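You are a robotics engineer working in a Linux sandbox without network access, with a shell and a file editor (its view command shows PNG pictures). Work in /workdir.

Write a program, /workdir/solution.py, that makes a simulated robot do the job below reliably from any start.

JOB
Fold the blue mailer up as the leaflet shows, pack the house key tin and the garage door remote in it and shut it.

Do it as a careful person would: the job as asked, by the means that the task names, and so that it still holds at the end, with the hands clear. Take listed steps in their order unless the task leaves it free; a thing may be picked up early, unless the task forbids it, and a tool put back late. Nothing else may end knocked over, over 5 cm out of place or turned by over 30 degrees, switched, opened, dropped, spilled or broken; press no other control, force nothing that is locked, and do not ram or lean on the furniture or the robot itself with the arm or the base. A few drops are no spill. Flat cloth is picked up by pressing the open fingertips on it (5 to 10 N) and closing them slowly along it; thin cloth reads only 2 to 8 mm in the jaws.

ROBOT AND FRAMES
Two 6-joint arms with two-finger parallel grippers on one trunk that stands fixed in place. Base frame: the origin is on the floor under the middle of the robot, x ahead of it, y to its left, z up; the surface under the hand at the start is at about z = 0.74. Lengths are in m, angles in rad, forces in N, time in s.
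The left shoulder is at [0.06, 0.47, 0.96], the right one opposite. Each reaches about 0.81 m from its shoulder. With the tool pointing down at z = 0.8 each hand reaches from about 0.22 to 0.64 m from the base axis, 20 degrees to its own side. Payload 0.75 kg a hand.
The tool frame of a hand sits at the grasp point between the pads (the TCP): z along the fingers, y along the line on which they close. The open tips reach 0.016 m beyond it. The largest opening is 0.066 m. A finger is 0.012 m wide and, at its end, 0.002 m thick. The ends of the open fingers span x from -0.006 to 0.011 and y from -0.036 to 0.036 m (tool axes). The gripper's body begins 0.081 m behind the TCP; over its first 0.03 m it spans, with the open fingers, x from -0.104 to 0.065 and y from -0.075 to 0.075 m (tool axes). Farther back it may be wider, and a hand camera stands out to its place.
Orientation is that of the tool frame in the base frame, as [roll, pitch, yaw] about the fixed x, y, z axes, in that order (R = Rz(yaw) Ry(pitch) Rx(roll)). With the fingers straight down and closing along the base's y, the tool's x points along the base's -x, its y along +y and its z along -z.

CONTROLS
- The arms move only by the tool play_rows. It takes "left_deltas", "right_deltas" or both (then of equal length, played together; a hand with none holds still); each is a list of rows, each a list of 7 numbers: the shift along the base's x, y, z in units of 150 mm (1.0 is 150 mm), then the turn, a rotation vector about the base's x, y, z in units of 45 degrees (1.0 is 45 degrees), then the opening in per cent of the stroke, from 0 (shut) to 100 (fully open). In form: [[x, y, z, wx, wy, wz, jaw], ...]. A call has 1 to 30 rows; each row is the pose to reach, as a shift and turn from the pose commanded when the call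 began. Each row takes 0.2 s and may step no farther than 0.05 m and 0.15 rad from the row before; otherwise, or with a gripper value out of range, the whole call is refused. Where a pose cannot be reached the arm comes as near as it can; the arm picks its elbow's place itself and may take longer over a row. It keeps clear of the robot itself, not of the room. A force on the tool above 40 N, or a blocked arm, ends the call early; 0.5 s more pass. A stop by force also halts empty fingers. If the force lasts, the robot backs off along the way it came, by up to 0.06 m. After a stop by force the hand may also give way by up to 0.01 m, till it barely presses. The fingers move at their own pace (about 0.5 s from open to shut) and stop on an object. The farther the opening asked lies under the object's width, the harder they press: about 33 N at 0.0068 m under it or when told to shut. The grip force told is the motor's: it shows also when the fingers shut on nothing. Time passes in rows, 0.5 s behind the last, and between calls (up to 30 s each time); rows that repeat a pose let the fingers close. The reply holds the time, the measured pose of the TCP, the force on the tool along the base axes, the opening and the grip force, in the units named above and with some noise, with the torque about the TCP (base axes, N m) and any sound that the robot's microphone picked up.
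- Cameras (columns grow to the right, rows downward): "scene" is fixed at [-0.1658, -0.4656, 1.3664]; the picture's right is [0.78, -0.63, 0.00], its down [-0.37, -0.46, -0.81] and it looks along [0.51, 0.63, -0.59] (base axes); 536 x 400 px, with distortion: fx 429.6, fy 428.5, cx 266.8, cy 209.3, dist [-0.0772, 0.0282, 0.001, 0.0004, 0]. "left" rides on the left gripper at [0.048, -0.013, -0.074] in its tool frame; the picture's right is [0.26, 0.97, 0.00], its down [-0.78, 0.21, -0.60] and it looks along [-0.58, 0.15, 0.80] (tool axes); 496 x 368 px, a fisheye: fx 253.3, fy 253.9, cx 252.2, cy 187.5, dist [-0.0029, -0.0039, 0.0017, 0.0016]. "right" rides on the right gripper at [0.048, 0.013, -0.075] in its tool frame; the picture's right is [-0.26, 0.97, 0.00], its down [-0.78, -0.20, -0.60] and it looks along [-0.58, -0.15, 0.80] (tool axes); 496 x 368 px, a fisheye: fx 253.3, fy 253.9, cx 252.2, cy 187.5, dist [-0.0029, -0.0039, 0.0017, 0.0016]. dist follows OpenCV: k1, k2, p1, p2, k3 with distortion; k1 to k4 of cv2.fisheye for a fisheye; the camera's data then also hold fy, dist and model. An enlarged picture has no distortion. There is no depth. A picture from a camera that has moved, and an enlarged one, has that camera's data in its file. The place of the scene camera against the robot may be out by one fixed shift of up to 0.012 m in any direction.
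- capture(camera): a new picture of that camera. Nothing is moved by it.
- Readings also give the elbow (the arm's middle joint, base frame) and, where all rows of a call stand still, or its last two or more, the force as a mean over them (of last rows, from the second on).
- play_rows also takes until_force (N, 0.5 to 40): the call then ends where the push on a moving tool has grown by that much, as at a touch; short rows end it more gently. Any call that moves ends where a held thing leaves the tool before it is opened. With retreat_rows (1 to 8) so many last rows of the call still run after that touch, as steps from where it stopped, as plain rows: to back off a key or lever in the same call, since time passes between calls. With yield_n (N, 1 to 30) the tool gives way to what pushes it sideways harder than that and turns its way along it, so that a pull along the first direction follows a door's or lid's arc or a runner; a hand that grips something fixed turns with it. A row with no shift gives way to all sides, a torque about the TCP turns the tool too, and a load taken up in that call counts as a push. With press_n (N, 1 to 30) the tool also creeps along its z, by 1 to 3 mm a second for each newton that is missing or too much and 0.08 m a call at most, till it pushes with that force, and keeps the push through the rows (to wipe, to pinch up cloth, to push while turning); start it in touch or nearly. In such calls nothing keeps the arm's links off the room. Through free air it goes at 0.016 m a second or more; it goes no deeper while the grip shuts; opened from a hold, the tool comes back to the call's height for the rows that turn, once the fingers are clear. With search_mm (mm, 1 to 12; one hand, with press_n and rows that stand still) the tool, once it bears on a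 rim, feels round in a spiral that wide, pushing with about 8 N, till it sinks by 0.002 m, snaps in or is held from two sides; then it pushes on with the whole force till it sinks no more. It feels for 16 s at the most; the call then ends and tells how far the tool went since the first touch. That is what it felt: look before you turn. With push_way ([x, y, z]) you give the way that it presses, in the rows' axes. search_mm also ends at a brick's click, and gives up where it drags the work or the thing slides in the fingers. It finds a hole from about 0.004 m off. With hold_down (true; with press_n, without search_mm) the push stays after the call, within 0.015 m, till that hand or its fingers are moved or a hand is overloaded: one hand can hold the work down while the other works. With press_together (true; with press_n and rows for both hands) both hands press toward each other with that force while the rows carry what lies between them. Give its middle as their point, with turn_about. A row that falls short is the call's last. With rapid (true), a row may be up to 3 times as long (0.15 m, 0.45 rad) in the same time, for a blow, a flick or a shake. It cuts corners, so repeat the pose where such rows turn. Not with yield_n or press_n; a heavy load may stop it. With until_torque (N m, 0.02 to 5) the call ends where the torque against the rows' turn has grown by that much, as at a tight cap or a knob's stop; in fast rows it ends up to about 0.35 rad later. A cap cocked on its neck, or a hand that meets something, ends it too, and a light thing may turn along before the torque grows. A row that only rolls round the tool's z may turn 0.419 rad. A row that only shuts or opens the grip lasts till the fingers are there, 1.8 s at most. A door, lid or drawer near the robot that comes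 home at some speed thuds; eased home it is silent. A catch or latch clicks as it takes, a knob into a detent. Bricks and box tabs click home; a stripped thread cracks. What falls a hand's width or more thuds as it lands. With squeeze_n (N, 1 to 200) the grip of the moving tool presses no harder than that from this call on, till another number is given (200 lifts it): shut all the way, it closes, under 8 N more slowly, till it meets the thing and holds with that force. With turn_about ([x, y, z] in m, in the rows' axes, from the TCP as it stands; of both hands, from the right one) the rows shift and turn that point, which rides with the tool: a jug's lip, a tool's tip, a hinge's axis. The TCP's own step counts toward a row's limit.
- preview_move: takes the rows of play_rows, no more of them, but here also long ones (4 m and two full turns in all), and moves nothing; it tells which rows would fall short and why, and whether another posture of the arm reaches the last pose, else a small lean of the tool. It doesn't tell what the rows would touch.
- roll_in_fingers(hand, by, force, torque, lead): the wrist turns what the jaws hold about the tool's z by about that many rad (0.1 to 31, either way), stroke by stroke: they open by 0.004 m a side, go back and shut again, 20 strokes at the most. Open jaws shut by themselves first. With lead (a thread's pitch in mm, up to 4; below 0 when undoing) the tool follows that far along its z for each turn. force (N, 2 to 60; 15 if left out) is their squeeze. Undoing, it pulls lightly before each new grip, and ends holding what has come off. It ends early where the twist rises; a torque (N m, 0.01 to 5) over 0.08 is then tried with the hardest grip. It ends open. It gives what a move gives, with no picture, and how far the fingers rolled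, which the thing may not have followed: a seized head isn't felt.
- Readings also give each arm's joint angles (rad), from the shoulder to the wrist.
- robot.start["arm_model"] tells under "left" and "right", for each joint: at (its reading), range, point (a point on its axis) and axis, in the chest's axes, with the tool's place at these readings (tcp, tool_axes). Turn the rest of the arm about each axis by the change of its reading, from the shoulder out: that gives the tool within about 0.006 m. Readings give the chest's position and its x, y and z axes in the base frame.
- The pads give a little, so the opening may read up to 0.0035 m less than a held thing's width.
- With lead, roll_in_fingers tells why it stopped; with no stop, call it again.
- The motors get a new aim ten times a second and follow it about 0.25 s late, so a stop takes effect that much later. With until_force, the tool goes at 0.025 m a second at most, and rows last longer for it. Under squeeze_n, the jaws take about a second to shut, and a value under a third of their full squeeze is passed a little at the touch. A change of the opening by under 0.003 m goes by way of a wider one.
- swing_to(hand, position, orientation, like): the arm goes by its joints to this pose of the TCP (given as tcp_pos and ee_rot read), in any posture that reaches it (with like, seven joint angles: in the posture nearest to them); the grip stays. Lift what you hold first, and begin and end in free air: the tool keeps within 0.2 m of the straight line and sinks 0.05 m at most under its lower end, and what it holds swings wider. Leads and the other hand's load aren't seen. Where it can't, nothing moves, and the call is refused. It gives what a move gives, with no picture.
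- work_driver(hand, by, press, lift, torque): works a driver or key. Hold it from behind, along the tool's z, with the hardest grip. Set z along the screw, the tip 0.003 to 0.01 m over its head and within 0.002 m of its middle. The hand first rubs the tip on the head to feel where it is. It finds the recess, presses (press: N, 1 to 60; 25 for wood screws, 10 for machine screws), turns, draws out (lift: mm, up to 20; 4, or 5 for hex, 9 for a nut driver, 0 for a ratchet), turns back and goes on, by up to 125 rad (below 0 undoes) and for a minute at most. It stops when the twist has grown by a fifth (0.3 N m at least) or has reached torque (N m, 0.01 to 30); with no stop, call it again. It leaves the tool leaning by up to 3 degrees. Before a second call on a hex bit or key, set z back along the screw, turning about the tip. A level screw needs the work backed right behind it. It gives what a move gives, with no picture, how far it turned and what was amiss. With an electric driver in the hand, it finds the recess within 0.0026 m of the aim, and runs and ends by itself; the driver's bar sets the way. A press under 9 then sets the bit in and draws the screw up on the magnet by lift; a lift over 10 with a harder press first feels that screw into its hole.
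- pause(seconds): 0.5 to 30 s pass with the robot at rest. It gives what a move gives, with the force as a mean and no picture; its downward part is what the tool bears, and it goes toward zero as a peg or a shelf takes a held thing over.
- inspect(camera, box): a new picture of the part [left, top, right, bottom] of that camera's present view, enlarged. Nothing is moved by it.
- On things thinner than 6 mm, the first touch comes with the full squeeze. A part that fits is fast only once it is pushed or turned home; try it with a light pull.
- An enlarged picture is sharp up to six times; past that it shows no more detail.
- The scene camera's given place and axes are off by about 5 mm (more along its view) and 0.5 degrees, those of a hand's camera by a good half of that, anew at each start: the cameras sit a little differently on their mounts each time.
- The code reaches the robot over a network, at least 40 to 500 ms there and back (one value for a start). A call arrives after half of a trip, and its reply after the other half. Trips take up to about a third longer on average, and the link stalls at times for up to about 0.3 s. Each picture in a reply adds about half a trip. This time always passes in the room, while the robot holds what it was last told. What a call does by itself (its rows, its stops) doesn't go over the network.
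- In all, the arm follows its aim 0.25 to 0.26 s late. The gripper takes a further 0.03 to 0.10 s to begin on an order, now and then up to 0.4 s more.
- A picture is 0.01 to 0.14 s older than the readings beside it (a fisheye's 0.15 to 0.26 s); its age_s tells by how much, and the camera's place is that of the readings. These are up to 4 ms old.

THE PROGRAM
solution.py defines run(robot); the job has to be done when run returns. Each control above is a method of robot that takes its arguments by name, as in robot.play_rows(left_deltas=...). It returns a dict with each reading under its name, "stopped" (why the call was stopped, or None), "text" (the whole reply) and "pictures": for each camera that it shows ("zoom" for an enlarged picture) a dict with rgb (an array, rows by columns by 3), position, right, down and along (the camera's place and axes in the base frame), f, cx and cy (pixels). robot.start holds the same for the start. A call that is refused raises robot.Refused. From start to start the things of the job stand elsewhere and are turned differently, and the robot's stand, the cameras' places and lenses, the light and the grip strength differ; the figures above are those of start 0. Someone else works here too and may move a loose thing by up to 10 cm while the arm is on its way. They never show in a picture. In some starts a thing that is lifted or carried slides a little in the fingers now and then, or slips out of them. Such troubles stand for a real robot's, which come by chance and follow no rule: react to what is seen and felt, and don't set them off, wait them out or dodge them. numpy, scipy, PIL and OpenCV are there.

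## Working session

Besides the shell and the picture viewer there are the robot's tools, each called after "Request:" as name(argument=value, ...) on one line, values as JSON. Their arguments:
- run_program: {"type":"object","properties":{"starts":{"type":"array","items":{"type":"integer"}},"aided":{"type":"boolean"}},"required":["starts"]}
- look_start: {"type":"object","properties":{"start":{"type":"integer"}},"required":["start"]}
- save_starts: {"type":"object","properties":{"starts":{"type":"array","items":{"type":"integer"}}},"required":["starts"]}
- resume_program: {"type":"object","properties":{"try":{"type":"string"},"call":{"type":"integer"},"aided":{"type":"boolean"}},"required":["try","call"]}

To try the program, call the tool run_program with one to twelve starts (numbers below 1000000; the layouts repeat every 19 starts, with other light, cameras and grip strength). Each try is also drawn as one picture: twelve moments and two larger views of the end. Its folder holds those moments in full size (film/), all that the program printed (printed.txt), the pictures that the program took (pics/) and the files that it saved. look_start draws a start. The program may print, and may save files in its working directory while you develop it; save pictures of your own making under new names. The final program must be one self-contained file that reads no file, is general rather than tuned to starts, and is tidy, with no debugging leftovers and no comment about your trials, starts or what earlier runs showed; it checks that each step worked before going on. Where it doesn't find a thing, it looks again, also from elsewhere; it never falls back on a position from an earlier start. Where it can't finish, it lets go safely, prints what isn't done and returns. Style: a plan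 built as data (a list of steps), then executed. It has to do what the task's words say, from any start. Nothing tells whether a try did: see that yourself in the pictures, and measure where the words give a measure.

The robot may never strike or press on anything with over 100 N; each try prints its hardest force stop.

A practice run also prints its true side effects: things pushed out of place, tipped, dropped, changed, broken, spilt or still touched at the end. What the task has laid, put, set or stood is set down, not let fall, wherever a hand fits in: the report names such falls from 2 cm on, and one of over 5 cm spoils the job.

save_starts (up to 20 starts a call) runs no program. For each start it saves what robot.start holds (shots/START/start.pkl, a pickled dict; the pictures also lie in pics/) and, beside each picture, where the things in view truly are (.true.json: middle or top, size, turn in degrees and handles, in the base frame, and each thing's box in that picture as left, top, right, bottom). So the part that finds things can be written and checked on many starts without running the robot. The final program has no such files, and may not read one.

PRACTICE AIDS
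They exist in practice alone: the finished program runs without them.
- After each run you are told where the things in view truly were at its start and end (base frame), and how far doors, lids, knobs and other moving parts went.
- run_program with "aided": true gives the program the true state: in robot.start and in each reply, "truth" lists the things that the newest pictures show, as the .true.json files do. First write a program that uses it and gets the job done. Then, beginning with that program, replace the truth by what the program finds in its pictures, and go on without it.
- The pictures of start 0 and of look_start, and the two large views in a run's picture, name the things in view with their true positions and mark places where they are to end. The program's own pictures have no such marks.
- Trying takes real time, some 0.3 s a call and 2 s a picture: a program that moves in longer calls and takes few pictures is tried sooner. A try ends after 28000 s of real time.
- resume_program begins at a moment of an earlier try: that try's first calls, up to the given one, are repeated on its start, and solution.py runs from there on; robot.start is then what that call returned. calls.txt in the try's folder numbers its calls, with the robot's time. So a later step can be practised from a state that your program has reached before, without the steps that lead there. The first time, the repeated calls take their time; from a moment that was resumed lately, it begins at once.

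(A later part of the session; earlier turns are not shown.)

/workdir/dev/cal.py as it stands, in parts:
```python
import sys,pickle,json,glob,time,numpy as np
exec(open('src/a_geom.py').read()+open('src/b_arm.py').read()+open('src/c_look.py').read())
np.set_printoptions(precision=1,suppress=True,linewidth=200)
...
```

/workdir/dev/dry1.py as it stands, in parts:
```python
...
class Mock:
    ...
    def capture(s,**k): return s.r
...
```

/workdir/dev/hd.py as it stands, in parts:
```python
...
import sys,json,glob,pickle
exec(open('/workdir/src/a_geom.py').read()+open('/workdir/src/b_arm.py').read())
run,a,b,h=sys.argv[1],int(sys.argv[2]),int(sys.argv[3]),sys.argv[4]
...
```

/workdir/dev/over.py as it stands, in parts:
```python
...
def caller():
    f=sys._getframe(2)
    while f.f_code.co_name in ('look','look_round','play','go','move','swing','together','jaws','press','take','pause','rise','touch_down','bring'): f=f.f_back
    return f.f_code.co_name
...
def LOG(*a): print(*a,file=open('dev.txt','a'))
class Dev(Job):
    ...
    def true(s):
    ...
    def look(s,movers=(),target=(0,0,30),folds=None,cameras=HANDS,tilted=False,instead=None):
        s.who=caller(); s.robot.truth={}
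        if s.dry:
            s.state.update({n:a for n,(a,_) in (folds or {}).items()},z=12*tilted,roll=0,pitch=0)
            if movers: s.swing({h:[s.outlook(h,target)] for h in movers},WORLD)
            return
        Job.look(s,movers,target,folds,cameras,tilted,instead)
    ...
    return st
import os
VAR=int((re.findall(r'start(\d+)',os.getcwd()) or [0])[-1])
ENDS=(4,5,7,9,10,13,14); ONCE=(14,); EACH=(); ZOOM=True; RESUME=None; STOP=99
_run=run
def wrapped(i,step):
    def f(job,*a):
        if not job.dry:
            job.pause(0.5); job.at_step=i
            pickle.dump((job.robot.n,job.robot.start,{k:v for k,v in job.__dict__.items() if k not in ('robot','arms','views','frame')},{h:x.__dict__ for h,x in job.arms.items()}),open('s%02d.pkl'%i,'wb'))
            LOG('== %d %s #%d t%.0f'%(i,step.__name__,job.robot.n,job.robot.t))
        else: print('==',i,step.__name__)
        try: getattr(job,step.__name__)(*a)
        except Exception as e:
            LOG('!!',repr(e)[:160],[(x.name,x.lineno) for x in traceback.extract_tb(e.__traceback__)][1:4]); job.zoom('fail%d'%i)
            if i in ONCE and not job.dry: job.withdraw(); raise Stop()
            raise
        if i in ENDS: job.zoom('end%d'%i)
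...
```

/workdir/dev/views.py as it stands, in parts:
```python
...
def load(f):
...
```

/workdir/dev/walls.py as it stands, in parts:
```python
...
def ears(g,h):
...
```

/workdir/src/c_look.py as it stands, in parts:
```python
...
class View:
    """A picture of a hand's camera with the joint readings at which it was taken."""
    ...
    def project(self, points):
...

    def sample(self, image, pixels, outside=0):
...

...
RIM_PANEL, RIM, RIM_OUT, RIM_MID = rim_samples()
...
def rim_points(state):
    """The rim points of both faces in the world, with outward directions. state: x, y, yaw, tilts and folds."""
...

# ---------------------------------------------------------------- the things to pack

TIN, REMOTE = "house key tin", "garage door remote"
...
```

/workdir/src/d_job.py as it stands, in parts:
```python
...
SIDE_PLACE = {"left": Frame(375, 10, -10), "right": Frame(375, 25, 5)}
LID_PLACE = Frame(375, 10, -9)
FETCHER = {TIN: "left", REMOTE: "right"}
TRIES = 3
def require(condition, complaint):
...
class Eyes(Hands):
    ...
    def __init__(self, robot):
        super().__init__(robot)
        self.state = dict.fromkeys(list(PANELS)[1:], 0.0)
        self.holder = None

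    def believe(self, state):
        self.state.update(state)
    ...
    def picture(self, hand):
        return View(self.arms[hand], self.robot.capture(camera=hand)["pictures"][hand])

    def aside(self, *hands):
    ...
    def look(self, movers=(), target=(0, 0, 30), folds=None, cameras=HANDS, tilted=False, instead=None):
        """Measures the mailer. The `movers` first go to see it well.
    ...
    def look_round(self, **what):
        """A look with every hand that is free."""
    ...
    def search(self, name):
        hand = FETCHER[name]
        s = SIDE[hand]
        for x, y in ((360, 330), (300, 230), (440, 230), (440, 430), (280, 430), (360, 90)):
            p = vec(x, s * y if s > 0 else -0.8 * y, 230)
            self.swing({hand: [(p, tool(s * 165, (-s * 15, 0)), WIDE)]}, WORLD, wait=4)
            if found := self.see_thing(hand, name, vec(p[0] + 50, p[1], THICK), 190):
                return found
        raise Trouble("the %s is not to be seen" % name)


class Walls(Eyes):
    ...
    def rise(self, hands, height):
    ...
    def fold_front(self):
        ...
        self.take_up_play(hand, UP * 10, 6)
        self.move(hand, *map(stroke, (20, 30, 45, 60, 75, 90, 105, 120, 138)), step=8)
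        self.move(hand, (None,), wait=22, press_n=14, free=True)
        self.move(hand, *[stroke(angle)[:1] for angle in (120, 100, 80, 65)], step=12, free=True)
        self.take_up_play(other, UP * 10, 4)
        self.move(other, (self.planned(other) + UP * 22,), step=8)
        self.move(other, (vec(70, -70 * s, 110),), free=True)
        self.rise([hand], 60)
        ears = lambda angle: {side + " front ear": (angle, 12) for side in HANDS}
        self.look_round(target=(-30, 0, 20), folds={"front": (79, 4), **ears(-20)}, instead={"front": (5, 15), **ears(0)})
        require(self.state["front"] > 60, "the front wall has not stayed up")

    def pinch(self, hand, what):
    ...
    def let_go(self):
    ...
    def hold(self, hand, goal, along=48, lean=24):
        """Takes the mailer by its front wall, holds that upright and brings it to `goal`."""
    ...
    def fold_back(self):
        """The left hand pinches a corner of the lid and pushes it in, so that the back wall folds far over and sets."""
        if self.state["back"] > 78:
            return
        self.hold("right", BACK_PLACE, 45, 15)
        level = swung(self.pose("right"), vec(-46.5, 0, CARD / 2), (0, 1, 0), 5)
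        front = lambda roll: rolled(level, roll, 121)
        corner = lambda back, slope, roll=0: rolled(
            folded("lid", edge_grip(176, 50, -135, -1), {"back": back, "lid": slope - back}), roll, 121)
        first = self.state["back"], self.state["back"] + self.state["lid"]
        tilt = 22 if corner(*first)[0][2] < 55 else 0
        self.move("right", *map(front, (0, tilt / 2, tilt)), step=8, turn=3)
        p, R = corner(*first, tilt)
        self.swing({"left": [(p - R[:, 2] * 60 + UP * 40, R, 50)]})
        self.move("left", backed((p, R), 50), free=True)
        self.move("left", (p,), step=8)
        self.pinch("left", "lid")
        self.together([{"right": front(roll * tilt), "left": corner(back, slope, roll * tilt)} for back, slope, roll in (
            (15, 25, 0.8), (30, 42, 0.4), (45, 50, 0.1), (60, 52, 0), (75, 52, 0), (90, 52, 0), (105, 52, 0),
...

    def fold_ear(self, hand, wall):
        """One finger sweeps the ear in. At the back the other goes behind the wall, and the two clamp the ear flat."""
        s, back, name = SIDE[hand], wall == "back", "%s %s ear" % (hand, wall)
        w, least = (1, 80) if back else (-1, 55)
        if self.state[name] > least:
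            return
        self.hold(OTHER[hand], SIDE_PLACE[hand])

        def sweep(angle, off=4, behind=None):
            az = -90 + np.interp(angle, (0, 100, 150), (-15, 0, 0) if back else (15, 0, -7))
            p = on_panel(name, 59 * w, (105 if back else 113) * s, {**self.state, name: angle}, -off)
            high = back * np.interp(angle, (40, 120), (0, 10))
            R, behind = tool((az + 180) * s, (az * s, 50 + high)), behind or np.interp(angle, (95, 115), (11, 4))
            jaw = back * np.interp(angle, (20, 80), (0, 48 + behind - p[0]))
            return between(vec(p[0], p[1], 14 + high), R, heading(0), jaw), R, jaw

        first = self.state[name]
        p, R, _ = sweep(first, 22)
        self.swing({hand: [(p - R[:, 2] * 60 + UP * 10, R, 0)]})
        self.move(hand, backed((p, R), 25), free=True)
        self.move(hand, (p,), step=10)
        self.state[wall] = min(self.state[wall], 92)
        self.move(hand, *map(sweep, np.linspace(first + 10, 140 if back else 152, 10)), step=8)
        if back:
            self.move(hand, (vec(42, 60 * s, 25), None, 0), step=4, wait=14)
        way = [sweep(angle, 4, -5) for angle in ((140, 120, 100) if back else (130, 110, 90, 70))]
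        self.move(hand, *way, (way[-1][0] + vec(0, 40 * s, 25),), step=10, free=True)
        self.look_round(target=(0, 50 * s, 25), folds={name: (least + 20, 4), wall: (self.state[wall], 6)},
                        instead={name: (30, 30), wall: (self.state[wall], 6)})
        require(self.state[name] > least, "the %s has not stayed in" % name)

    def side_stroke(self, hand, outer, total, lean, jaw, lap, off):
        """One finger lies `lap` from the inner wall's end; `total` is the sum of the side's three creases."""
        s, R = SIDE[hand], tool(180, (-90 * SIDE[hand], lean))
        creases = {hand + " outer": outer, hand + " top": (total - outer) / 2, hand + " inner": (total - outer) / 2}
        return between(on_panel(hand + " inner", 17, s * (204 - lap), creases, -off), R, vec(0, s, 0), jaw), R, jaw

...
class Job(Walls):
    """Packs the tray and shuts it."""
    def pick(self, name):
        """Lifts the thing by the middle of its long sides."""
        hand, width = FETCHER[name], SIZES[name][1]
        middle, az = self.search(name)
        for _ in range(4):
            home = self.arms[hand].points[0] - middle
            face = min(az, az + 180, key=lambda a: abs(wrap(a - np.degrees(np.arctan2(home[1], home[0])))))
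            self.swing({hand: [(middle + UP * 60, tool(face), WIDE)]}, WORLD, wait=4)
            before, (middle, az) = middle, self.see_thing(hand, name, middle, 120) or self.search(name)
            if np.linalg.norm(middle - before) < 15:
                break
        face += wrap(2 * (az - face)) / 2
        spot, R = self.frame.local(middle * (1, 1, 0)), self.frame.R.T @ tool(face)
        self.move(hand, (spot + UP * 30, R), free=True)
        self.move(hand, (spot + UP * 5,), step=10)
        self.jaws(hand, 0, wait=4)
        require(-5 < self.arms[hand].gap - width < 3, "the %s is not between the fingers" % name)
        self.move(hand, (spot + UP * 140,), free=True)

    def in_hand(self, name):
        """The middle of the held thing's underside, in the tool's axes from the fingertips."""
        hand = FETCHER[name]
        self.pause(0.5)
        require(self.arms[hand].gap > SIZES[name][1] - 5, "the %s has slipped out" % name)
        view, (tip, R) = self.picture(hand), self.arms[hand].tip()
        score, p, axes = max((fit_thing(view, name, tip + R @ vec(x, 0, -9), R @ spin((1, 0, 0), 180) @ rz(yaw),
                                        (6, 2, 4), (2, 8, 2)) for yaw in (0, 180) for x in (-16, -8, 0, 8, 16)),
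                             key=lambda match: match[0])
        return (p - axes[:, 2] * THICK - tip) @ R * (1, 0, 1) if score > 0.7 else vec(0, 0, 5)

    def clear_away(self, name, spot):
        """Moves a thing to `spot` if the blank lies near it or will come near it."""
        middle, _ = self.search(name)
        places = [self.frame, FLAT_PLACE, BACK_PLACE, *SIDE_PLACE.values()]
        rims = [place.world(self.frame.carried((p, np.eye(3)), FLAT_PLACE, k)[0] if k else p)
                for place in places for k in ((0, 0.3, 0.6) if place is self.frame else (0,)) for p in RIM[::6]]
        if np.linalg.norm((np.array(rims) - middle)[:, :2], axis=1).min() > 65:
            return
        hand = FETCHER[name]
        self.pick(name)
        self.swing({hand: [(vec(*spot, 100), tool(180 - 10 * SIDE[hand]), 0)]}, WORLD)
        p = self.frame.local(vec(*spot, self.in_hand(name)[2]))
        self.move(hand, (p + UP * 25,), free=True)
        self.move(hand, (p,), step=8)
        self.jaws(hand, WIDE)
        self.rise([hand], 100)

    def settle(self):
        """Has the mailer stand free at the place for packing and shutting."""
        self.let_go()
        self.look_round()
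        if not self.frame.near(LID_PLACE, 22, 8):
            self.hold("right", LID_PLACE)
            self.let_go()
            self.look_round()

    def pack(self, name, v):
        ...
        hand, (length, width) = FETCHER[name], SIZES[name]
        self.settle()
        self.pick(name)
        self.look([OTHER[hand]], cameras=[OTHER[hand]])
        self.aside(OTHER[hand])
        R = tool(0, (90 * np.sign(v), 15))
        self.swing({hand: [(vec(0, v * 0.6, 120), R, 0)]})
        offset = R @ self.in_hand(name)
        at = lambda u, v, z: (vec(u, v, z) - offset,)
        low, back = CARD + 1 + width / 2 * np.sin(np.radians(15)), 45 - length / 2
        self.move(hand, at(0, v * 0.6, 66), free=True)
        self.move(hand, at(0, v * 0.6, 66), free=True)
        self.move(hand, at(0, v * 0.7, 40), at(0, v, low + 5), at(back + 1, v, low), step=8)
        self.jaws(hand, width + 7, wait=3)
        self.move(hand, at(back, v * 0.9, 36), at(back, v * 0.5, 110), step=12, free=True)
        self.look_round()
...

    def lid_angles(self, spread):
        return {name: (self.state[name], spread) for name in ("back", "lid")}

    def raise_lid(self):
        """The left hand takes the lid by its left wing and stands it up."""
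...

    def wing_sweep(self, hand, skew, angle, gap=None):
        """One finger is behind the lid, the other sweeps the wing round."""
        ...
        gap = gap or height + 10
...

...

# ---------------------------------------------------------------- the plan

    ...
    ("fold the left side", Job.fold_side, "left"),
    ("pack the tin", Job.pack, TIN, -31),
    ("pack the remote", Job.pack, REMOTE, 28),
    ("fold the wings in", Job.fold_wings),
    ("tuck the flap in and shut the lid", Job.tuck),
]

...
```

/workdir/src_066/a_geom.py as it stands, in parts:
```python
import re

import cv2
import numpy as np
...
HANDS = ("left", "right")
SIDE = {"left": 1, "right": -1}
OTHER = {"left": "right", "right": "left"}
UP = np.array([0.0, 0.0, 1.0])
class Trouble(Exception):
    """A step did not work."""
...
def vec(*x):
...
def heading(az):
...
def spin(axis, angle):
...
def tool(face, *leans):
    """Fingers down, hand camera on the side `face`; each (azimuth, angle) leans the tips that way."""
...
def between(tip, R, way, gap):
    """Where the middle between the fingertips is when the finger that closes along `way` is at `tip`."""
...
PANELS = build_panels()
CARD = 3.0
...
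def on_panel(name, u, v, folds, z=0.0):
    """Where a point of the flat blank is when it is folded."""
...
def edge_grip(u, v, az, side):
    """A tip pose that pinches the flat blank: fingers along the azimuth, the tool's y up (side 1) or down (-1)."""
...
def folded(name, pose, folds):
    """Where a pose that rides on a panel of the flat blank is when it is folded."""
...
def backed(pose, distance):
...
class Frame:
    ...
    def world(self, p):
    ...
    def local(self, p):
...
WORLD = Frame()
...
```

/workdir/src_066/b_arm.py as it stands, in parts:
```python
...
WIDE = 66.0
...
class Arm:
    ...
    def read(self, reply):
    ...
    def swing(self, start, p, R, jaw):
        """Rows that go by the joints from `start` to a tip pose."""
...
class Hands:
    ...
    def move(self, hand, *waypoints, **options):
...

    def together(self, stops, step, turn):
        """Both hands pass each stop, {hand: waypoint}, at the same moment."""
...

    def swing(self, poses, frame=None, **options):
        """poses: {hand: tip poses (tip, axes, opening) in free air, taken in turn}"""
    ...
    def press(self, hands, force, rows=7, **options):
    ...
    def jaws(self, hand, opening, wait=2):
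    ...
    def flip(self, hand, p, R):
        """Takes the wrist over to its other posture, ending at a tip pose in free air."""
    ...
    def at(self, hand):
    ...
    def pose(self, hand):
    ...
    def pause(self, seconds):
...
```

```bash
cd /workdir; cp -r src src_068; python3 - <<'E'
import re
def sub(f,a,b,n=1):
    s=open(f).read(); assert s.count(a)>=1,(f,a[:60]); assert n==0 or s.count(a)==n,(s.count(a),a[:60]); open(f,'w').write(s.replace(a,b))
B,C,D='src/b_arm.py','src/c_look.py','src/d_job.py'
sub(B,'''    def together(self, stops, step, turn):''','''    def steer(self, hand, holder, waypoints, **options):
        """Passes the waypoints against the card's spring: what the tip falls short of one is added to the next."""
        rest, lead = self.at(holder), np.zeros(3)
        for p, *others in waypoints:
            self.move(hand, (p + lead, *others), **options)
            lead = np.clip(lead + p + self.at(holder) - rest - self.at(hand), -14, 14)
        return lead

    def together(self, stops, step, turn):''')
sub(C,'''# ---------------------------------------------------------------- the things to pack''','''def ear_angle(view, state, name):
    """The angle at which an upright ear stands out darkest against what lies round its free edges."""
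    _, point, az, _ = PANELS[name]
    whole = RIM_PANEL == list(PANELS).index(name)
    free = whole & ((RIM - vec(*point, 0)) @ heading(az) > 10)
    shade = np.log(view.rgb.max(2) + 10)
    grown = lambda mask, by: (cv2.dilate if by > 0 else cv2.erode)(mask, np.ones((3, 3), "u1"), iterations=abs(by))

    def covered(points):
        hull = cv2.convexHull(view.project(points).reshape(-1, 2).astype("f4"))
        return cv2.fillPoly(np.zeros(shade.shape, "u1"), [(hull * 16).round().astype("i4")], 1, shift=4)

    def contrast(angle):
        points = rim_points({**state, name: angle})[0]
        ear, near = covered(points[:, whole]), grown(covered(points[:, free]), 3) > 0
        outside, inside = (grown(ear, 3) > grown(ear, 1)) & near, (ear > grown(ear, -3)) & near
        return np.percentile(shade[outside], 35) - np.percentile(shade[inside], 65) if inside.any() else -1

    return max(range(-60, 130, 4), key=contrast)


def front_edge_shows(view, frame):
    """Whether the brown cut edge on top of the front wall is to be seen."""
    pixels = view.project(frame.world([(-46.5, v, 59.5) for v in range(-62, -12, 2)]))
    return (view.sample(cv2.erode(view.tint, np.ones((7, 7), "u1")), pixels, 1) < 0).mean() > 0.5


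# ---------------------------------------------------------------- the things to pack''')
sub(D,'''        self.holder = None

    def believe''','''        self.seen = {}
        self.holder = None   # the hand that pinches the front wall
        self.load = None     # the thing in a hand, with the place and the way that it lay
        self.lid_held = False

    def believe''')
sub(D,'''        return View(self.arms[hand], self.robot.capture(camera=hand)["pictures"][hand])''',
'''        self.seen[hand] = View(self.arms[hand], self.robot.capture(camera=hand)["pictures"][hand])
        return self.seen[hand]''')
sub(D,'''        ears = lambda angle: {side + " front ear": (angle, 12) for side in HANDS}
        self.look_round(target=(-30, 0, 20), folds={"front": (79, 4), **ears(-20)}, instead={"front": (5, 15), **ears(0)})
''','''        ears = lambda *angle: {side + " front ear": angle for side in HANDS}
        self.look_round(target=(-30, 0, 20), folds={"front": (79, 4), **ears(-28, 4)},
                        instead={"front": (5, 15), **ears(0, 12)})
''')
s=open(D).read()
a=s.index('    def fold_ear('); b=s.index('    def side_stroke(')
s=s[:a]+'''    def fold_ear(self, hand, wall):
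        """One finger sweeps the ear in. At the back the other goes behind the wall, and the two clamp the ear flat."""
        s, back, name = SIDE[hand], wall == "back", "%s %s ear" % (hand, wall)
        w, first, least = (1, -30, 86) if back else (-1, -45, 58)
        self.hold(OTHER[hand], SIDE_PLACE[hand])

        def sweep(angle, off=4, behind=None):
            az = -90 + np.interp(angle, (0, 100, 150), (-15, 0, 0) if back else (15, 0, -7))
            v = 113 - back * np.interp(angle, (100, 150), (0, 7))
            p = on_panel(name, 59 * w, v * s, {**self.state, name: angle}, -off)
            high = back * np.interp(angle, (40, 120), (0, 10))
            R, behind = tool((az + 180) * s, (az * s, 50 + high)), behind or np.interp(angle, (105, 125), (12, 5))
            jaw = back * np.interp(angle, (20, 80), (0, 48 + behind - p[0]))
            return between(vec(p[0], p[1], 14 + high), R, heading(0), jaw), R, jaw

        p, R, _ = sweep(first, 22)
        self.swing({hand: [(p - R[:, 2] * 60 + UP * 10, R, 0)]})
        self.move(hand, backed((p, R), 25), free=True)
        self.move(hand, (p,), step=10)
        self.state[wall] = min(self.state[wall], 92)
        self.move(hand, *map(sweep, np.linspace(first + 10, 60 if back else 152, 10)), step=8)
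        if back:
            self.steer(hand, self.holder, map(sweep, (75, 90, 105, 120, 135, 150)), step=6)
            self.jaws(hand, 0, wait=16)
        clamped = not back or 1.2 < self.arms[hand].gap < 8
        way = [sweep(angle, 4, -5) for angle in ((140, 120, 100) if back else (130, 110, 90, 70))]
        self.move(hand, *way, (way[-1][0] + vec(0, 40 * s, 25),), step=10, free=True)
        self.look_round(target=(0, 50 * s, 25), folds={name: (least + 14, 4), wall: (self.state[wall], 6)})
        self.state[name] = ear_angle(self.seen[hand], self.state, name)
        require(clamped and self.state[name] > least, "the %s has not stayed in" % name)

'''+s[b:]
a=s.index('        self.move(hand, (spot + UP * 140,), free=True)'); b=s.index('    def in_hand(')
s=s[:a]+'''        self.load = name, middle[:2], face
        self.rise([hand], 135)

'''+s[b:]
a=s.index('        hand = FETCHER[name]\n        self.pick(name)\n        self.swing({hand: [(vec(*spot'); b=s.index('    def settle(')
s=s[:a]+'''        self.pick(name)
        self.put_down(name, spot, 180 - 10 * SIDE[FETCHER[name]])

    def put_down(self, name, spot, face):
        hand, self.load = FETCHER[name], None
        self.swing({hand: [(vec(*spot, 130), tool(face), 0)]}, WORLD)
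        p = self.frame.local(vec(*spot, self.in_hand(name)[2]))
        self.move(hand, (p + UP * 25,), free=True)
        self.move(hand, (p,), step=8)
        self.jaws(hand, WIDE)
        self.rise([hand], 150)

'''+s[b:]
a=s.index('        self.settle()\n        self.pick(name)'); b=s.index('        at = lambda u, v, z')
s=s[:a]+'''        self.settle()
        self.aside(OTHER[hand])
        self.pick(name)
        R = tool(0, (90 * np.sign(v), 15))
        self.swing({hand: [(vec(0, v * 0.6, 120), R, 0)]})
        offset, state, frame = R @ self.in_hand(name), dict(self.state), self.frame
        self.look(cameras=[OTHER[hand]])
        require(self.frame.near(frame, 12, 7), "the mailer has moved")
        self.believe(state)
'''+s[b:]
s=s.replace('''        self.jaws(hand, width + 7, wait=3)
''','''        self.load = None
        self.jaws(hand, width + 6, wait=3)
''')
a=s.index('    def wing_sweep('); b=s.index('# ---------------------------------------------------------------- the plan')
s=s[:a]+'''    def wing_sweep(self, hand, angle, gap=None):
        """One finger is behind the lid, the other sweeps the wing round."""
        s, height = SIDE[hand], 32 * np.sin(np.radians(angle))
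        gap = gap or height + 8
        p = vec(163, s * (72 + 32 * np.cos(np.radians(angle))), CARD / 2 + height - gap / 2)
        return *folded("lid", (p, edge_grip(0, 0, -(90 + WING_SKEW[hand]) * s, -s)[1]), self.state), gap

    def lid_grip(self, hand, slope, down=0):
        """The tip pose that holds the lid by its folded wing and bears toward the hinge."""
        s, back = SIDE[hand], self.state["back"]
        R = spin((1, 0, 0), -down * s) @ edge_grip(0, 0, -(90 + WING_SKEW[hand]) * s, -s)[1]
        return *folded("lid", (vec(160, 46 * s, WING_GAP / 2 + down), R), {"back": back, "lid": slope - back}), WING_GAP

    def turn_wing(self, hand):
        """Pinches the wing's end and turns it far enough for a finger to get behind it."""
        s, name = SIDE[hand], hand + " wing"
        end = lambda angle: folded(name, edge_grip(162, 102 * s, -153 * s, -s), {**self.state, name: angle})
        first = self.state[name]
        self.swing({hand: [(*backed(end(first), 60), 30)]})
        self.move(hand, backed(end(first), 35), free=True)
        self.move(hand, end(first), step=10)
        self.pinch(hand, name)
        self.move(hand, *map(end, np.linspace(first, 120, 9)[1:]), step=8, turn=6)
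        self.move(hand, *map(end, (100, 80, 60)), step=12, turn=8)
        self.jaws(hand, 30)
        self.move(hand, backed(end(60), 45), free=True)
        self.state[name] = 60

    def clamp_wing(self, hand):
        """Folds the wing so far that it will spring back to just over a right angle; this also holds the lid."""
        s, name = SIDE[hand], hand + " wing"
        p, R, _ = self.wing_sweep(hand, self.state[name] - 15, 44)
        if hand == "left" and not self.arms[hand].flipped:
            self.swing({hand: [(*FLIP_POSE, 44)]})
            self.flip(hand, FLIP_POSE[0], R)
        self.swing({hand: [(p + vec(0, 30 * s, 0) - R[:, 2] * 30, R, 44)]})
        self.move(hand, (p + vec(0, 15 * s, 0),), free=True)
        self.move(hand, *[self.wing_sweep(hand, angle, 44 if angle < 100 else None)
                          for angle in np.linspace(self.state[name] - 15, 150, 8)], step=6)
        p, R, _ = self.lid_grip(hand, self.slope())
        self.move(hand, (p + on_panel("lid", 166, 0, self.state) - on_panel("lid", 160, 0, self.state), R, WING_GAP),
                  step=4, wait=3)
        self.move(hand, (p,), step=4)
        self.state[name] = 160

    def fold_wings(self):
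        self.raise_lid()
        self.turn_wing("right")
        self.clamp_wing("right")
        self.jaws("left", 30)
        self.move("left", backed(self.pose("left"), 45), free=True)
        self.state["left wing"] = 10
        self.turn_wing("left")
        self.clamp_wing("left")
        self.lid_held = True
        way = [self.wing_sweep("right", angle) for angle in (150, 130, 110, 90, 70)]
        self.move("right", *way, (way[-1][0] + vec(0, -25, 25),), step=10, free=True)
        self.look(["right"], target=(46, -30, 90), cameras=["right"], folds={**self.lid_angles(5), "right wing": (96, 15)})
        require(self.state["right wing"] > 78, "the right wing has not stayed in")

    def tuck(self):
        """The left hand brings the lid over; the right folds the flap under and steers it in behind the front wall."""
        if not self.lid_held:
            self.look(["right"], target=(0, 0, 60), cameras=["right"],
                      folds={"lid": (130 - self.state["back"], 20), "flap": (50, 15), "left wing": (96, 3)})
            self.clamp_wing("left")
            self.lid_held = True
        back = self.state["back"]

        def on_flap(slope, flap, radius, off=0):
            p = on_panel("flap", 194.4 + radius, 32, {"back": back, "lid": slope - back, "flap": flap}, -off - 5)
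            return p, tool(180, (0, np.interp(flap, (0, 110), (0, 22))), (90, 12))

        for _ in range(3):
            self.move("left", *[self.lid_grip("left", slope) for slope in np.linspace(self.slope(), 132, 6)[1:]],
                      step=8, turn=4)
            self.look(cameras=["right"], folds={"lid": (132 - back, 4)})
            p, R = on_flap(132, self.state["flap"], 38, 14)
            self.swing({"right": [(p + UP * 30, R, 0)]})
            self.move("right", (p,), free=True)
            self.move("right", *[on_flap(132, flap, 37) for flap in np.linspace(self.state["flap"], 70, 6)], step=6)
            lead = self.steer("right", "left", [on_flap(132, flap, 37) for flap in (85, 100, 115, 126)], step=6)
            self.together([{"left": self.lid_grip("left", slope, down), "right": (p + lead, R)}
                           for slope, flap, radius, down in
                           ((132, 126, 37, 0), (140, 124, 36, 1), (147, 120, 33, 2), (155, 113, 27, 4))
                           for p, R in [on_flap(slope, flap, radius)]], step=4, turn=2)
            p = on_flap(155, 95, 24)[0]
            self.move("right", (p,), (p + vec(-15, -10, 65),), step=10, free=True)
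            self.look(["right"], target=(-20, 0, 60), folds={"lid": (155 - back, 4), "flap": (104, 3)},
                      instead={"lid": (152 - back, 4), "flap": (58, 8)})
            if self.state["flap"] > 85 and front_edge_shows(self.seen["right"], self.frame):
                return
            self.state["flap"] = 55
        raise Trouble("the flap has not gone in")

    def shut(self):
        """The right hand takes the lid over from the left and presses it home."""
        back, slope = self.state["back"], self.slope()
        on_lid = lambda slope, off=0: (on_panel("lid", 178, -8, {"back": back, "lid": slope - back}, -off),
                                       tool(180, (90, 12)))
        self.swing({"right": [(*on_lid(slope, 40), 0)]})
        self.move("right", on_lid(slope, 20), free=True)
        self.move("right", on_lid(slope, -1), step=8)
        if self.lid_held:
            self.lid_held = False
            p, R = self.pose("left")
            up = on_lid(slope, 1)[0] - on_lid(slope)[0]
            self.move("left", (p + up * 3, R, WING_GAP + 6), wait=2)
            self.move("left", (p + up * 3 - R[:, 2] * 60,), (p + up * 25 - R[:, 2] * 90,), step=8, free=True)
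        self.move("right", *map(on_lid, np.linspace(slope, 179, 5)[1:]), step=4)
        self.press(["right"], 9, rows=9, hold_down=True)
        self.pause(12)
        self.rise(["right"], 70)
        self.look(["right"], cameras=["right"], folds={"lid": (178 - back, 8), "flap": (92, 3), "left wing": (96, 3)})
        require(self.slope() > 174, "the lid does not stay shut")

    def withdraw(self):
        """Puts back what is carried, opens both hands and takes them clear."""
        self.lid_held = False
        with suppress(Trouble, self.robot.Refused):
            if self.load:
                self.rise([FETCHER[self.load[0]]], max(0, 130 - self.at(FETCHER[self.load[0]])[2]))
                self.put_down(*self.load)
        with suppress(Trouble, self.robot.Refused):
            self.let_go()
        for hand, arm in self.arms.items():
            with suppress(Trouble, self.robot.Refused):
                if self.at(hand)[2] < 150:
                    self.jaws(hand, min(WIDE, arm.gap + 20))
                    self.move(hand, backed(self.pose(hand), 60), free=True)
                    self.rise([hand], 50)


'''+s[b:]
s=s.replace('''    def lid_angles(self, spread):''','''    def slope(self):
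        return self.state["back"] + self.state["lid"]

    def lid_angles(self, spread):''')
s=s.replace('''self.state["back"], self.state["back"] + self.state["lid"]
        p, R = wing''','''self.state["back"], self.slope()
        p, R = wing''')
s=s.replace('''FETCHER = {''','''FLIP_POSE = vec(0, 200, 190), tool(180, (-90, 50))   # where the left wrist can turn over
WING_SKEW = {"left": 8, "right": 40}   # how far from square to the lid's side edge each hand comes
WING_GAP = 11.5
FETCHER = {''')
s=s.replace('''Job.pack, TIN, -31)''','''Job.pack, TIN, -31)''').replace('''REMOTE, 28)''','''REMOTE, 33)''')
s=s.replace('''    ("tuck the flap in and shut the lid", Job.tuck),
''','''    ("tuck the flap in", Job.tuck),
    ("shut the lid", Job.shut),
''')
open(D,'w').write(s)
sub('src/a_geom.py','import re\n','import re\nfrom contextlib import suppress\n')
sub('dev/over.py',"('robot','arms','views','frame')","('robot','arms','views','frame','seen')")
sub('dev/over.py',"ENDS=(4,5,7,9,10,13,14); ONCE=(14,)","ENDS=(4,5,7,8,9,10,13,14,15); ONCE=()")
sub('dev/over.py',"import os\n","""_ear,_edge=ear_angle,front_edge_shows
def ear_angle(view,state,name):
    if JOB.dry: return state[name]
    a=_ear(view,state,name); LOG('   ear',a,'true %.0f'%JOB.true().get(name,0)); return a
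def front_edge_shows(view,frame):
    if JOB.dry: return True
    a=_edge(view,frame); LOG('   edge shows',a); return a
import os
""")
sub('dev/over.py',"        s.who=caller(); s.robot.truth={}\n        if s.dry:\n","        s.who=caller(); s.robot.truth={}\n        if s.dry:\n            s.seen=dict(left=0,right=0)\n")
sub('dev/over.py',"'rise','touch_down','bring')","'rise','touch_down','steer')")
E
sed -n 70,200p dev/dry.py
```

```text
        note=''
        for h in hs:
            p,R=g.arms[h].forward(s.q[h]); s.r[h+'_tcp_pos']=(p+M['TABLE'])/1000; s.r[h+'_ee_rot']=Rot.from_matrix(R).as_euler('xyz'); s.r[h+'_joint angles']=np.insert(s.q[h],2,0); s.r[h+'_finger_gap']=s.j[h]/1000
            Q=np.array(qs[h])
            if os.environ.get('Q') or abs(Q[:,4]).min()<(27 if k.get('press_n') else 16) or abs(Q[:,[3,5]]).max()>163 or Q[:,1].max()>66 or Q[:,2].min()<14: note+=' %s q%s q5min %.0f'%(h[0],Q[-1].round().astype(int),abs(Q[:,4]).min())
        bad=' '.join('%s=%.0f@%d'%(k,*v) for k,v in worst.items() if v[0]<4)
        if (bad or note) and s.n>=SKIP:
            f=sys._getframe()
            while f.f_code.co_name in ('play_rows','play','go','swing','together','call','move','jaws','press','rise','look','look_round'): f=f.f_back
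            print('#%d %s:%d (%d rows)'%(s.n,f.f_code.co_name,f.f_lineno,n),note,bad)
        return s.r
    def swing_to(s,hand,position,orientation,like):
        h=hand; s.q[h]=np.delete(like,2); s.aim[h]=s.q[h].copy(); s.r=dict(s.r); s.r[h+'_tcp_pos']=position; s.r[h+'_ee_rot']=orientation; s.r[h+'_joint angles']=like; s.t+=4; print('flip',np.degrees(like).round()); return s.r
    def setup(s,job,G): G['require']=lambda *a:0; G['LOG']=print
    def pause(s,seconds): s.t+=seconds; return s.r
if __name__=='__main__':
    SKIP=int(sys.argv[1]) if len(sys.argv)>1 else 0
    m=Mock(); M['run'](m); print('time %.0f s, %d calls'%(m.t,m.n))
```

```bash
cd /workdir; ./mk; time python3 dev/dry.py 60 2>&1 | cut -c1-220 | tail -50; rm -f dev.txt
```

```text
== 0 survey
== 1 clear_away
== 2 clear_away
== 3 fold_front
== 4 fold_back
== 5 fold_ear
== 6 fold_ear
== 7 fold_ear
== 8 fold_ear
== 9 fold_side
#176 seat:1114 (10 rows)  l.d405/r.wrist=1@9
#177 seat:1117 (3 rows)  l.d405/r.wrist=1@1
#178 seat:1118 (6 rows)  r.d405/flap=3@1 l.d405/r.wrist=-0@1
#180 seat:1114 (10 rows)  l.d405/r.wrist=1@9
#181 seat:1117 (3 rows)  l.d405/r.wrist=1@1
#182 seat:1118 (6 rows)  r.d405/flap=3@1 l.d405/r.wrist=-0@1
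#184 seat:1114 (10 rows)  l.d405/r.wrist=1@9
#185 seat:1117 (3 rows)  l.d405/r.wrist=1@1
#186 seat:1118 (6 rows)  r.d405/flap=3@1 l.d405/r.wrist=-0@1
== 10 fold_side
#213 seat:1114 (10 rows)  l.wrist/r.d405=1@9
#214 seat:1117 (3 rows)  l.wrist/r.d405=1@1
#215 seat:1118 (6 rows)  l.d405/flap=3@1 l.wrist/r.d405=0@1
#217 seat:1114 (10 rows)  l.wrist/r.d405=1@9
#218 seat:1117 (3 rows)  l.wrist/r.d405=1@1
#219 seat:1118 (6 rows)  l.d405/flap=3@1 l.wrist/r.d405=0@1
#221 seat:1114 (10 rows)  l.wrist/r.d405=1@9
#222 seat:1117 (3 rows)  l.wrist/r.d405=1@1
#223 seat:1118 (6 rows)  l.d405/flap=3@1 l.wrist/r.d405=0@1
== 11 pack
== 12 pack
== 13 fold_wings
flip [  8.  30.   0. 110. -98. -86.  48.]
== 14 tuck
#311 steer:368 (2 rows)  r.bar/flap=4@2
#312 steer:368 (2 rows)  r.bar/flap=-1@2
#313 tuck:1317 (15 rows)  r.bar/flap=-1@7
#314 tuck:1322 (8 rows)  r.bar/flap=4@1
== 15 shut
time 715 s, 324 calls
real	0m51.891s
user	0m52.003s
sys	0m0.096s
```

```bash
cd /workdir; ./mk "EACH=('tuck','shut')" TRIES=2
```

```text
(no output)
```

Request:
run_program(starts=[0,3,6,8,10,12,13,15,17,18], aided=true)

```text
start 0: the program ran to its end; ended at 281 s after 158 calls; force stops 1, the hardest at 40 N; side effects: none; picture: runs/069_start0/film.png
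truly, at the start (base frame, m): blue mailer middle [0.341, 0.083, 0.741], turned -110.0 degrees; house key tin middle [0.435, 0.4, 0.748], turned -69.0 degrees; blue mailer inside top [0.345, 0.081, 0.743], turned -110.0 degrees; garage door remote middle [0.293, -0.23, 0.748], turned 130.0 degrees; blue mailer left inner wall middle [0.4, 0.249, 0.741], turned to -0.0 degrees (shut 90.0, open 0.0); blue mailer left wall top middle [0.389, 0.219, 0.741], turned to -0.0 degrees (shut 90.0, open 0.0); blue mailer left outer wall middle [0.379, 0.189, 0.741], turned to -0.0 degrees (shut 90.0, open 0.0); blue mailer left back ear middle [0.444, 0.152, 0.741], turned to 0.0 degrees (shut 90.0, open 0.0); blue mailer right wall top middle [0.293, -0.054, 0.741], turned to -0.0 degrees (shut 90.0, open 0.0); blue mailer right inner wall middle [0.282, -0.084, 0.741], turned to -0.0 degrees (shut 90.0, open 0.0); blue mailer right back ear middle [0.377, -0.036, 0.741], turned to 0.0 degrees (shut 90.0, open 0.0); blue mailer right outer wall middle [0.303, -0.023, 0.741], turned to -0.0 degrees (shut 90.0, open 0.0); blue mailer left lid wing middle [0.513, 0.12, 0.741], turned to 0.0 degrees (shut 90.0, open 0.0); blue mailer left front ear middle [0.305, 0.202, 0.741], turned to -0.0 degrees (shut 90.0, open 0.0); blue mailer right lid wing middle [0.451, -0.055, 0.741], turned to 0.0 degrees (shut 90.0, open 0.0); blue mailer right front ear middle [0.238, 0.013, 0.741], turned to -0.0 degrees (shut 90.0, open 0.0)
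truly, at the end (base frame, m): blue mailer middle [0.412, -0.016, 0.742], turned -87.0 degrees; house key tin middle [0.435, 0.4, 0.748], turned -69.0 degrees; blue mailer inside top [0.416, -0.016, 0.743], turned -87.0 degrees; garage door remote middle [0.372, -0.306, 0.748], turned -169.0 degrees; blue mailer left front ear middle [0.354, 0.081, 0.769], turned to -2.3 degrees (shut 90.0, open 0.0); blue mailer right front ear middle [0.357, -0.117, 0.767], turned to -22.8 degrees (shut 90.0, open 0.0); blue mailer front wall middle [0.36, -0.019, 0.77], turned to 77.0 degrees (shut 90.0, open 0.0); blue mailer left wall top middle [0.405, 0.129, 0.742], turned to 0.8 degrees (shut 90.0, open 0.0); blue mailer left outer wall middle [0.407, 0.096, 0.742], turned to 0.0 degrees (shut 90.0, open 0.0); blue mailer left inner wall middle [0.403, 0.16, 0.743], turned to 0.9 degrees (shut 90.0, open 0.0); blue mailer right outer wall middle [0.418, -0.129, 0.742], turned to -0.0 degrees (shut 90.0, open 0.0); blue mailer right wall top middle [0.42, -0.161, 0.742], turned to 0.6 degrees (shut 90.0, open 0.0); blue mailer right inner wall middle [0.421, -0.192, 0.742], turned to -0.0 degrees (shut 90.0, open 0.0); blue mailer left back ear middle [0.481, 0.087, 0.742], turned to 1.3 degrees (shut 90.0, open 0.0); blue mailer right back ear middle [0.491, -0.112, 0.742], turned to 0.6 degrees (shut 90.0, open 0.0); tube vase middle [0.395, -0.405, 0.818], turned -90.0 degrees
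truly, parts that move: blue mailer left inner wall turns from 90 (shut) to 0 (open) degrees: -0 at the start, -0 to 1.2 on the way, 0.9 at the end; blue mailer left wall top turns from 90 (shut) to 0 (open) degrees: -0 at the start, -0 to 1.5 on the way, 0.8 at the end; blue mailer left outer wall turns from 90 (shut) to 0 (open) degrees: -0 at the start, -0 to 3.5 on the way, 0 at the end; blue mailer left back ear turns from 90 (shut) to 0 (open) degrees: 0 at the start, 0 to 1.4 on the way, 1.3 at the end; blue mailer right wall top turns from 90 (shut) to 0 (open) degrees: -0 at the start, -0 to 1.2 on the way, 0.6 at the end; blue mailer right inner wall turns from 90 (shut) to 0 (open) degrees: -0 at the start, -0 to -0 on the way, -0 at the end; blue mailer right back ear turns from 90 (shut) to 0 (open) degrees: 0 at the start, 0 to 0.6 on the way, 0.6 at the end; blue mailer right outer wall turns from 90 (shut) to 0 (open) degrees: -0 at the start, -1.2 to 0.7 on the way, -0 at the end
Could not clear the remote out of the way: the garage door remote has slipped out
Could not fold the front wall up: stopped in row 5 (left hand): the force on the tool passed its limit at 40 N (the readings are from after the stop); the commanded pose is now the measured one
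Could not fold the front wall up: the front edge has not come up
Not done: fold the front wall up; fold the back wall up; fold the left back ear in; fold the left front ear in; fold the right back ear in; fold the right front ear in; fold the right side; fold the left side; pack the tin; pack the remote; fold the wings in; tuck the flap in; shut the lid
t 280.6

start 3: the program ran to its end; ended at 895 s after 540 calls; force stops 0; side effects: none; picture: runs/069_start3/film.png
truly, at the start (base frame, m): blue mailer middle [0.362, 0.052, 0.741], turned -116.0 degrees; house key tin middle [0.369, 0.321, 0.748], turned -155.0 degrees; blue mailer inside top [0.366, 0.05, 0.743], turned -116.0 degrees; garage door remote middle [0.376, -0.262, 0.748], turned 91.0 degrees; blue mailer left front ear middle [0.34, 0.174, 0.741], turned to -0.0 degrees (shut 90.0, open 0.0); blue mailer front wall middle [0.295, 0.085, 0.741], turned to 0.0 degrees (shut 90.0, open 0.0); blue mailer right wall top middle [0.298, -0.078, 0.741], turned to -0.0 degrees (shut 90.0, open 0.0); blue mailer right outer wall middle [0.313, -0.049, 0.741], turned to -0.0 degrees (shut 90.0, open 0.0); blue mailer right inner wall middle [0.284, -0.106, 0.741], turned to -0.0 degrees (shut 90.0, open 0.0); blue mailer left outer wall middle [0.412, 0.153, 0.741], turned to -0.0 degrees (shut 90.0, open 0.0); blue mailer right front ear middle [0.252, -0.005, 0.741], turned to -0.0 degrees (shut 90.0, open 0.0); blue mailer left wall top middle [0.426, 0.182, 0.741], turned to -0.0 degrees (shut 90.0, open 0.0); blue mailer right back ear middle [0.384, -0.07, 0.741], turned to 0.0 degrees (shut 90.0, open 0.0); blue mailer left inner wall middle [0.44, 0.21, 0.741], turned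 to -0.0 degrees (shut 90.0, open 0.0); blue mailer left back ear middle [0.473, 0.109, 0.741], turned to 0.0 degrees (shut 90.0, open 0.0); blue mailer back wall middle [0.43, 0.018, 0.741], turned to -0.0 degrees (shut 90.0, open 0.0)
truly, at the end (base frame, m): blue mailer middle [0.458, -0.057, 0.741], turned -115.0 degrees; house key tin middle [0.439, -0.097, 0.751], turned -23.0 degrees; blue mailer inside top [0.462, -0.059, 0.743], turned -115.0 degrees; garage door remote middle [0.473, -0.032, 0.751], turned 155.0 degrees; blue mailer tuck flap middle [0.435, -0.046, 0.89], turned to -1.2 degrees (shut 90.0, open 0.0); blue mailer right lid wing middle [0.43, -0.121, 0.822], turned to 94.7 degrees (shut 90.0, open 0.0); blue mailer right wall top middle [0.424, -0.13, 0.799], turned to 91.5 degrees (shut 90.0, open 0.0); blue mailer left lid wing middle [0.488, 0.004, 0.822], turned to 99.1 degrees (shut 90.0, open 0.0); blue mailer lid middle [0.474, -0.065, 0.835], turned to 36.9 degrees (shut 90.0, open 0.0); blue mailer left wall top middle [0.492, 0.016, 0.799], turned to 92.2 degrees (shut 90.0, open 0.0); blue mailer right outer wall middle [0.423, -0.133, 0.771], turned to 89.5 degrees (shut 90.0, open 0.0); blue mailer right inner wall middle [0.426, -0.127, 0.771], turned to 87.8 degrees (shut 90.0, open 0.0); blue mailer left outer wall middle [0.493, 0.019, 0.771], turned to 89.5 degrees (shut 90.0, open 0.0); blue mailer left inner wall middle [0.49, 0.012, 0.771], turned to 87.1 degrees (shut 90.0, open 0.0); blue mailer back wall middle [0.5, -0.077, 0.771], turned to 91.3 degrees (shut 90.0, open 0.0); blue mailer front wall middle [0.416, -0.038, 0.77], turned to 89.7 degrees (shut 90.0, open 0.0)
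truly, parts that move: blue mailer left front ear turns from 90 (shut) to 0 (open) degrees: -0 at the start, -29.7 to 145.6 on the way, 89.4 at the end; blue mailer front wall turns from 90 (shut) to 0 (open) degrees: 0 at the start, -1.3 to 147.5 on the way, 89.7 at the end; blue mailer right wall top turns from 90 (shut) to 0 (open) degrees: -0 at the start, -0 to 93.7 on the way, 91.5 at the end; blue mailer right outer wall turns from 90 (shut) to 0 (open) degrees: -0 at the start, -1.2 to 90.6 on the way, 89.5 at the end; blue mailer right inner wall turns from 90 (shut) to 0 (open) degrees: -0 at the start, -0 to 111.4 on the way, 87.8 at the end; blue mailer left outer wall turns from 90 (shut) to 0 (open) degrees: -0 at the start, -0 to 90.5 on the way, 89.5 at the end; blue mailer right front ear turns from 90 (shut) to 0 (open) degrees: -0 at the start, -87.2 to 145.6 on the way, 89.4 at the end; blue mailer left wall top turns from 90 (shut) to 0 (open) degrees: -0 at the start, -0 to 93.6 on the way, 92.2 at the end
Could not fold the right back ear in: the right back ear has not stayed in
Could not tuck the flap in: the left hand cannot reach [474.  -4.  98.] (joints [ 30.  69.  52. -93. -79.  20.])
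Could not tuck the flap in: the left hand cannot reach [512.  65. 103.] (joints [ 22.  70.  49. -97. -87.  25.])
Not done: tuck the flap in; shut the lid
t 894.6

start 6: the program ran to its end; ended at 834 s after 504 calls; force stops 0; side effects: keybox lid is still touched; picture: runs/069_start6/film.png
truly, at the start (base frame, m): blue mailer middle [0.411, 0.11, 0.741], turned -69.0 degrees; house key tin middle [0.483, 0.463, 0.748], turned 179.0 degrees; blue mailer inside top [0.415, 0.111, 0.743], turned -69.0 degrees; garage door remote middle [0.527, -0.255, 0.748], turned 33.0 degrees; blue mailer right front ear middle [0.378, -0.01, 0.741], turned to -0.0 degrees (shut 90.0, open 0.0); blue mailer right outer wall middle [0.452, 0.005, 0.741], turned to -0.0 degrees (shut 90.0, open 0.0); blue mailer front wall middle [0.341, 0.083, 0.741], turned to 0.0 degrees (shut 90.0, open 0.0); blue mailer right wall top middle [0.463, -0.025, 0.741], turned to -0.0 degrees (shut 90.0, open 0.0); blue mailer right inner wall middle [0.474, -0.055, 0.741], turned to -0.0 degrees (shut 90.0, open 0.0); blue mailer right back ear middle [0.516, 0.043, 0.741], turned to 0.0 degrees (shut 90.0, open 0.0); blue mailer left wall top middle [0.36, 0.245, 0.741], turned to -0.0 degrees (shut 90.0, open 0.0); blue mailer left inner wall middle [0.348, 0.275, 0.741], turned to -0.0 degrees (shut 90.0, open 0.0); blue mailer left outer wall middle [0.371, 0.215, 0.741], turned to -0.0 degrees (shut 90.0, open 0.0); blue mailer left back ear middle [0.445, 0.23, 0.741], turned to 0.0 degrees (shut 90.0, open 0.0); blue mailer left front ear middle [0.307, 0.177, 0.741], turned to -0.0 degrees (shut 90.0, open 0.0); blue mailer back wall middle [0.482, 0.137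, 0.741], turned to -0.0 degrees (shut 90.0, open 0.0)
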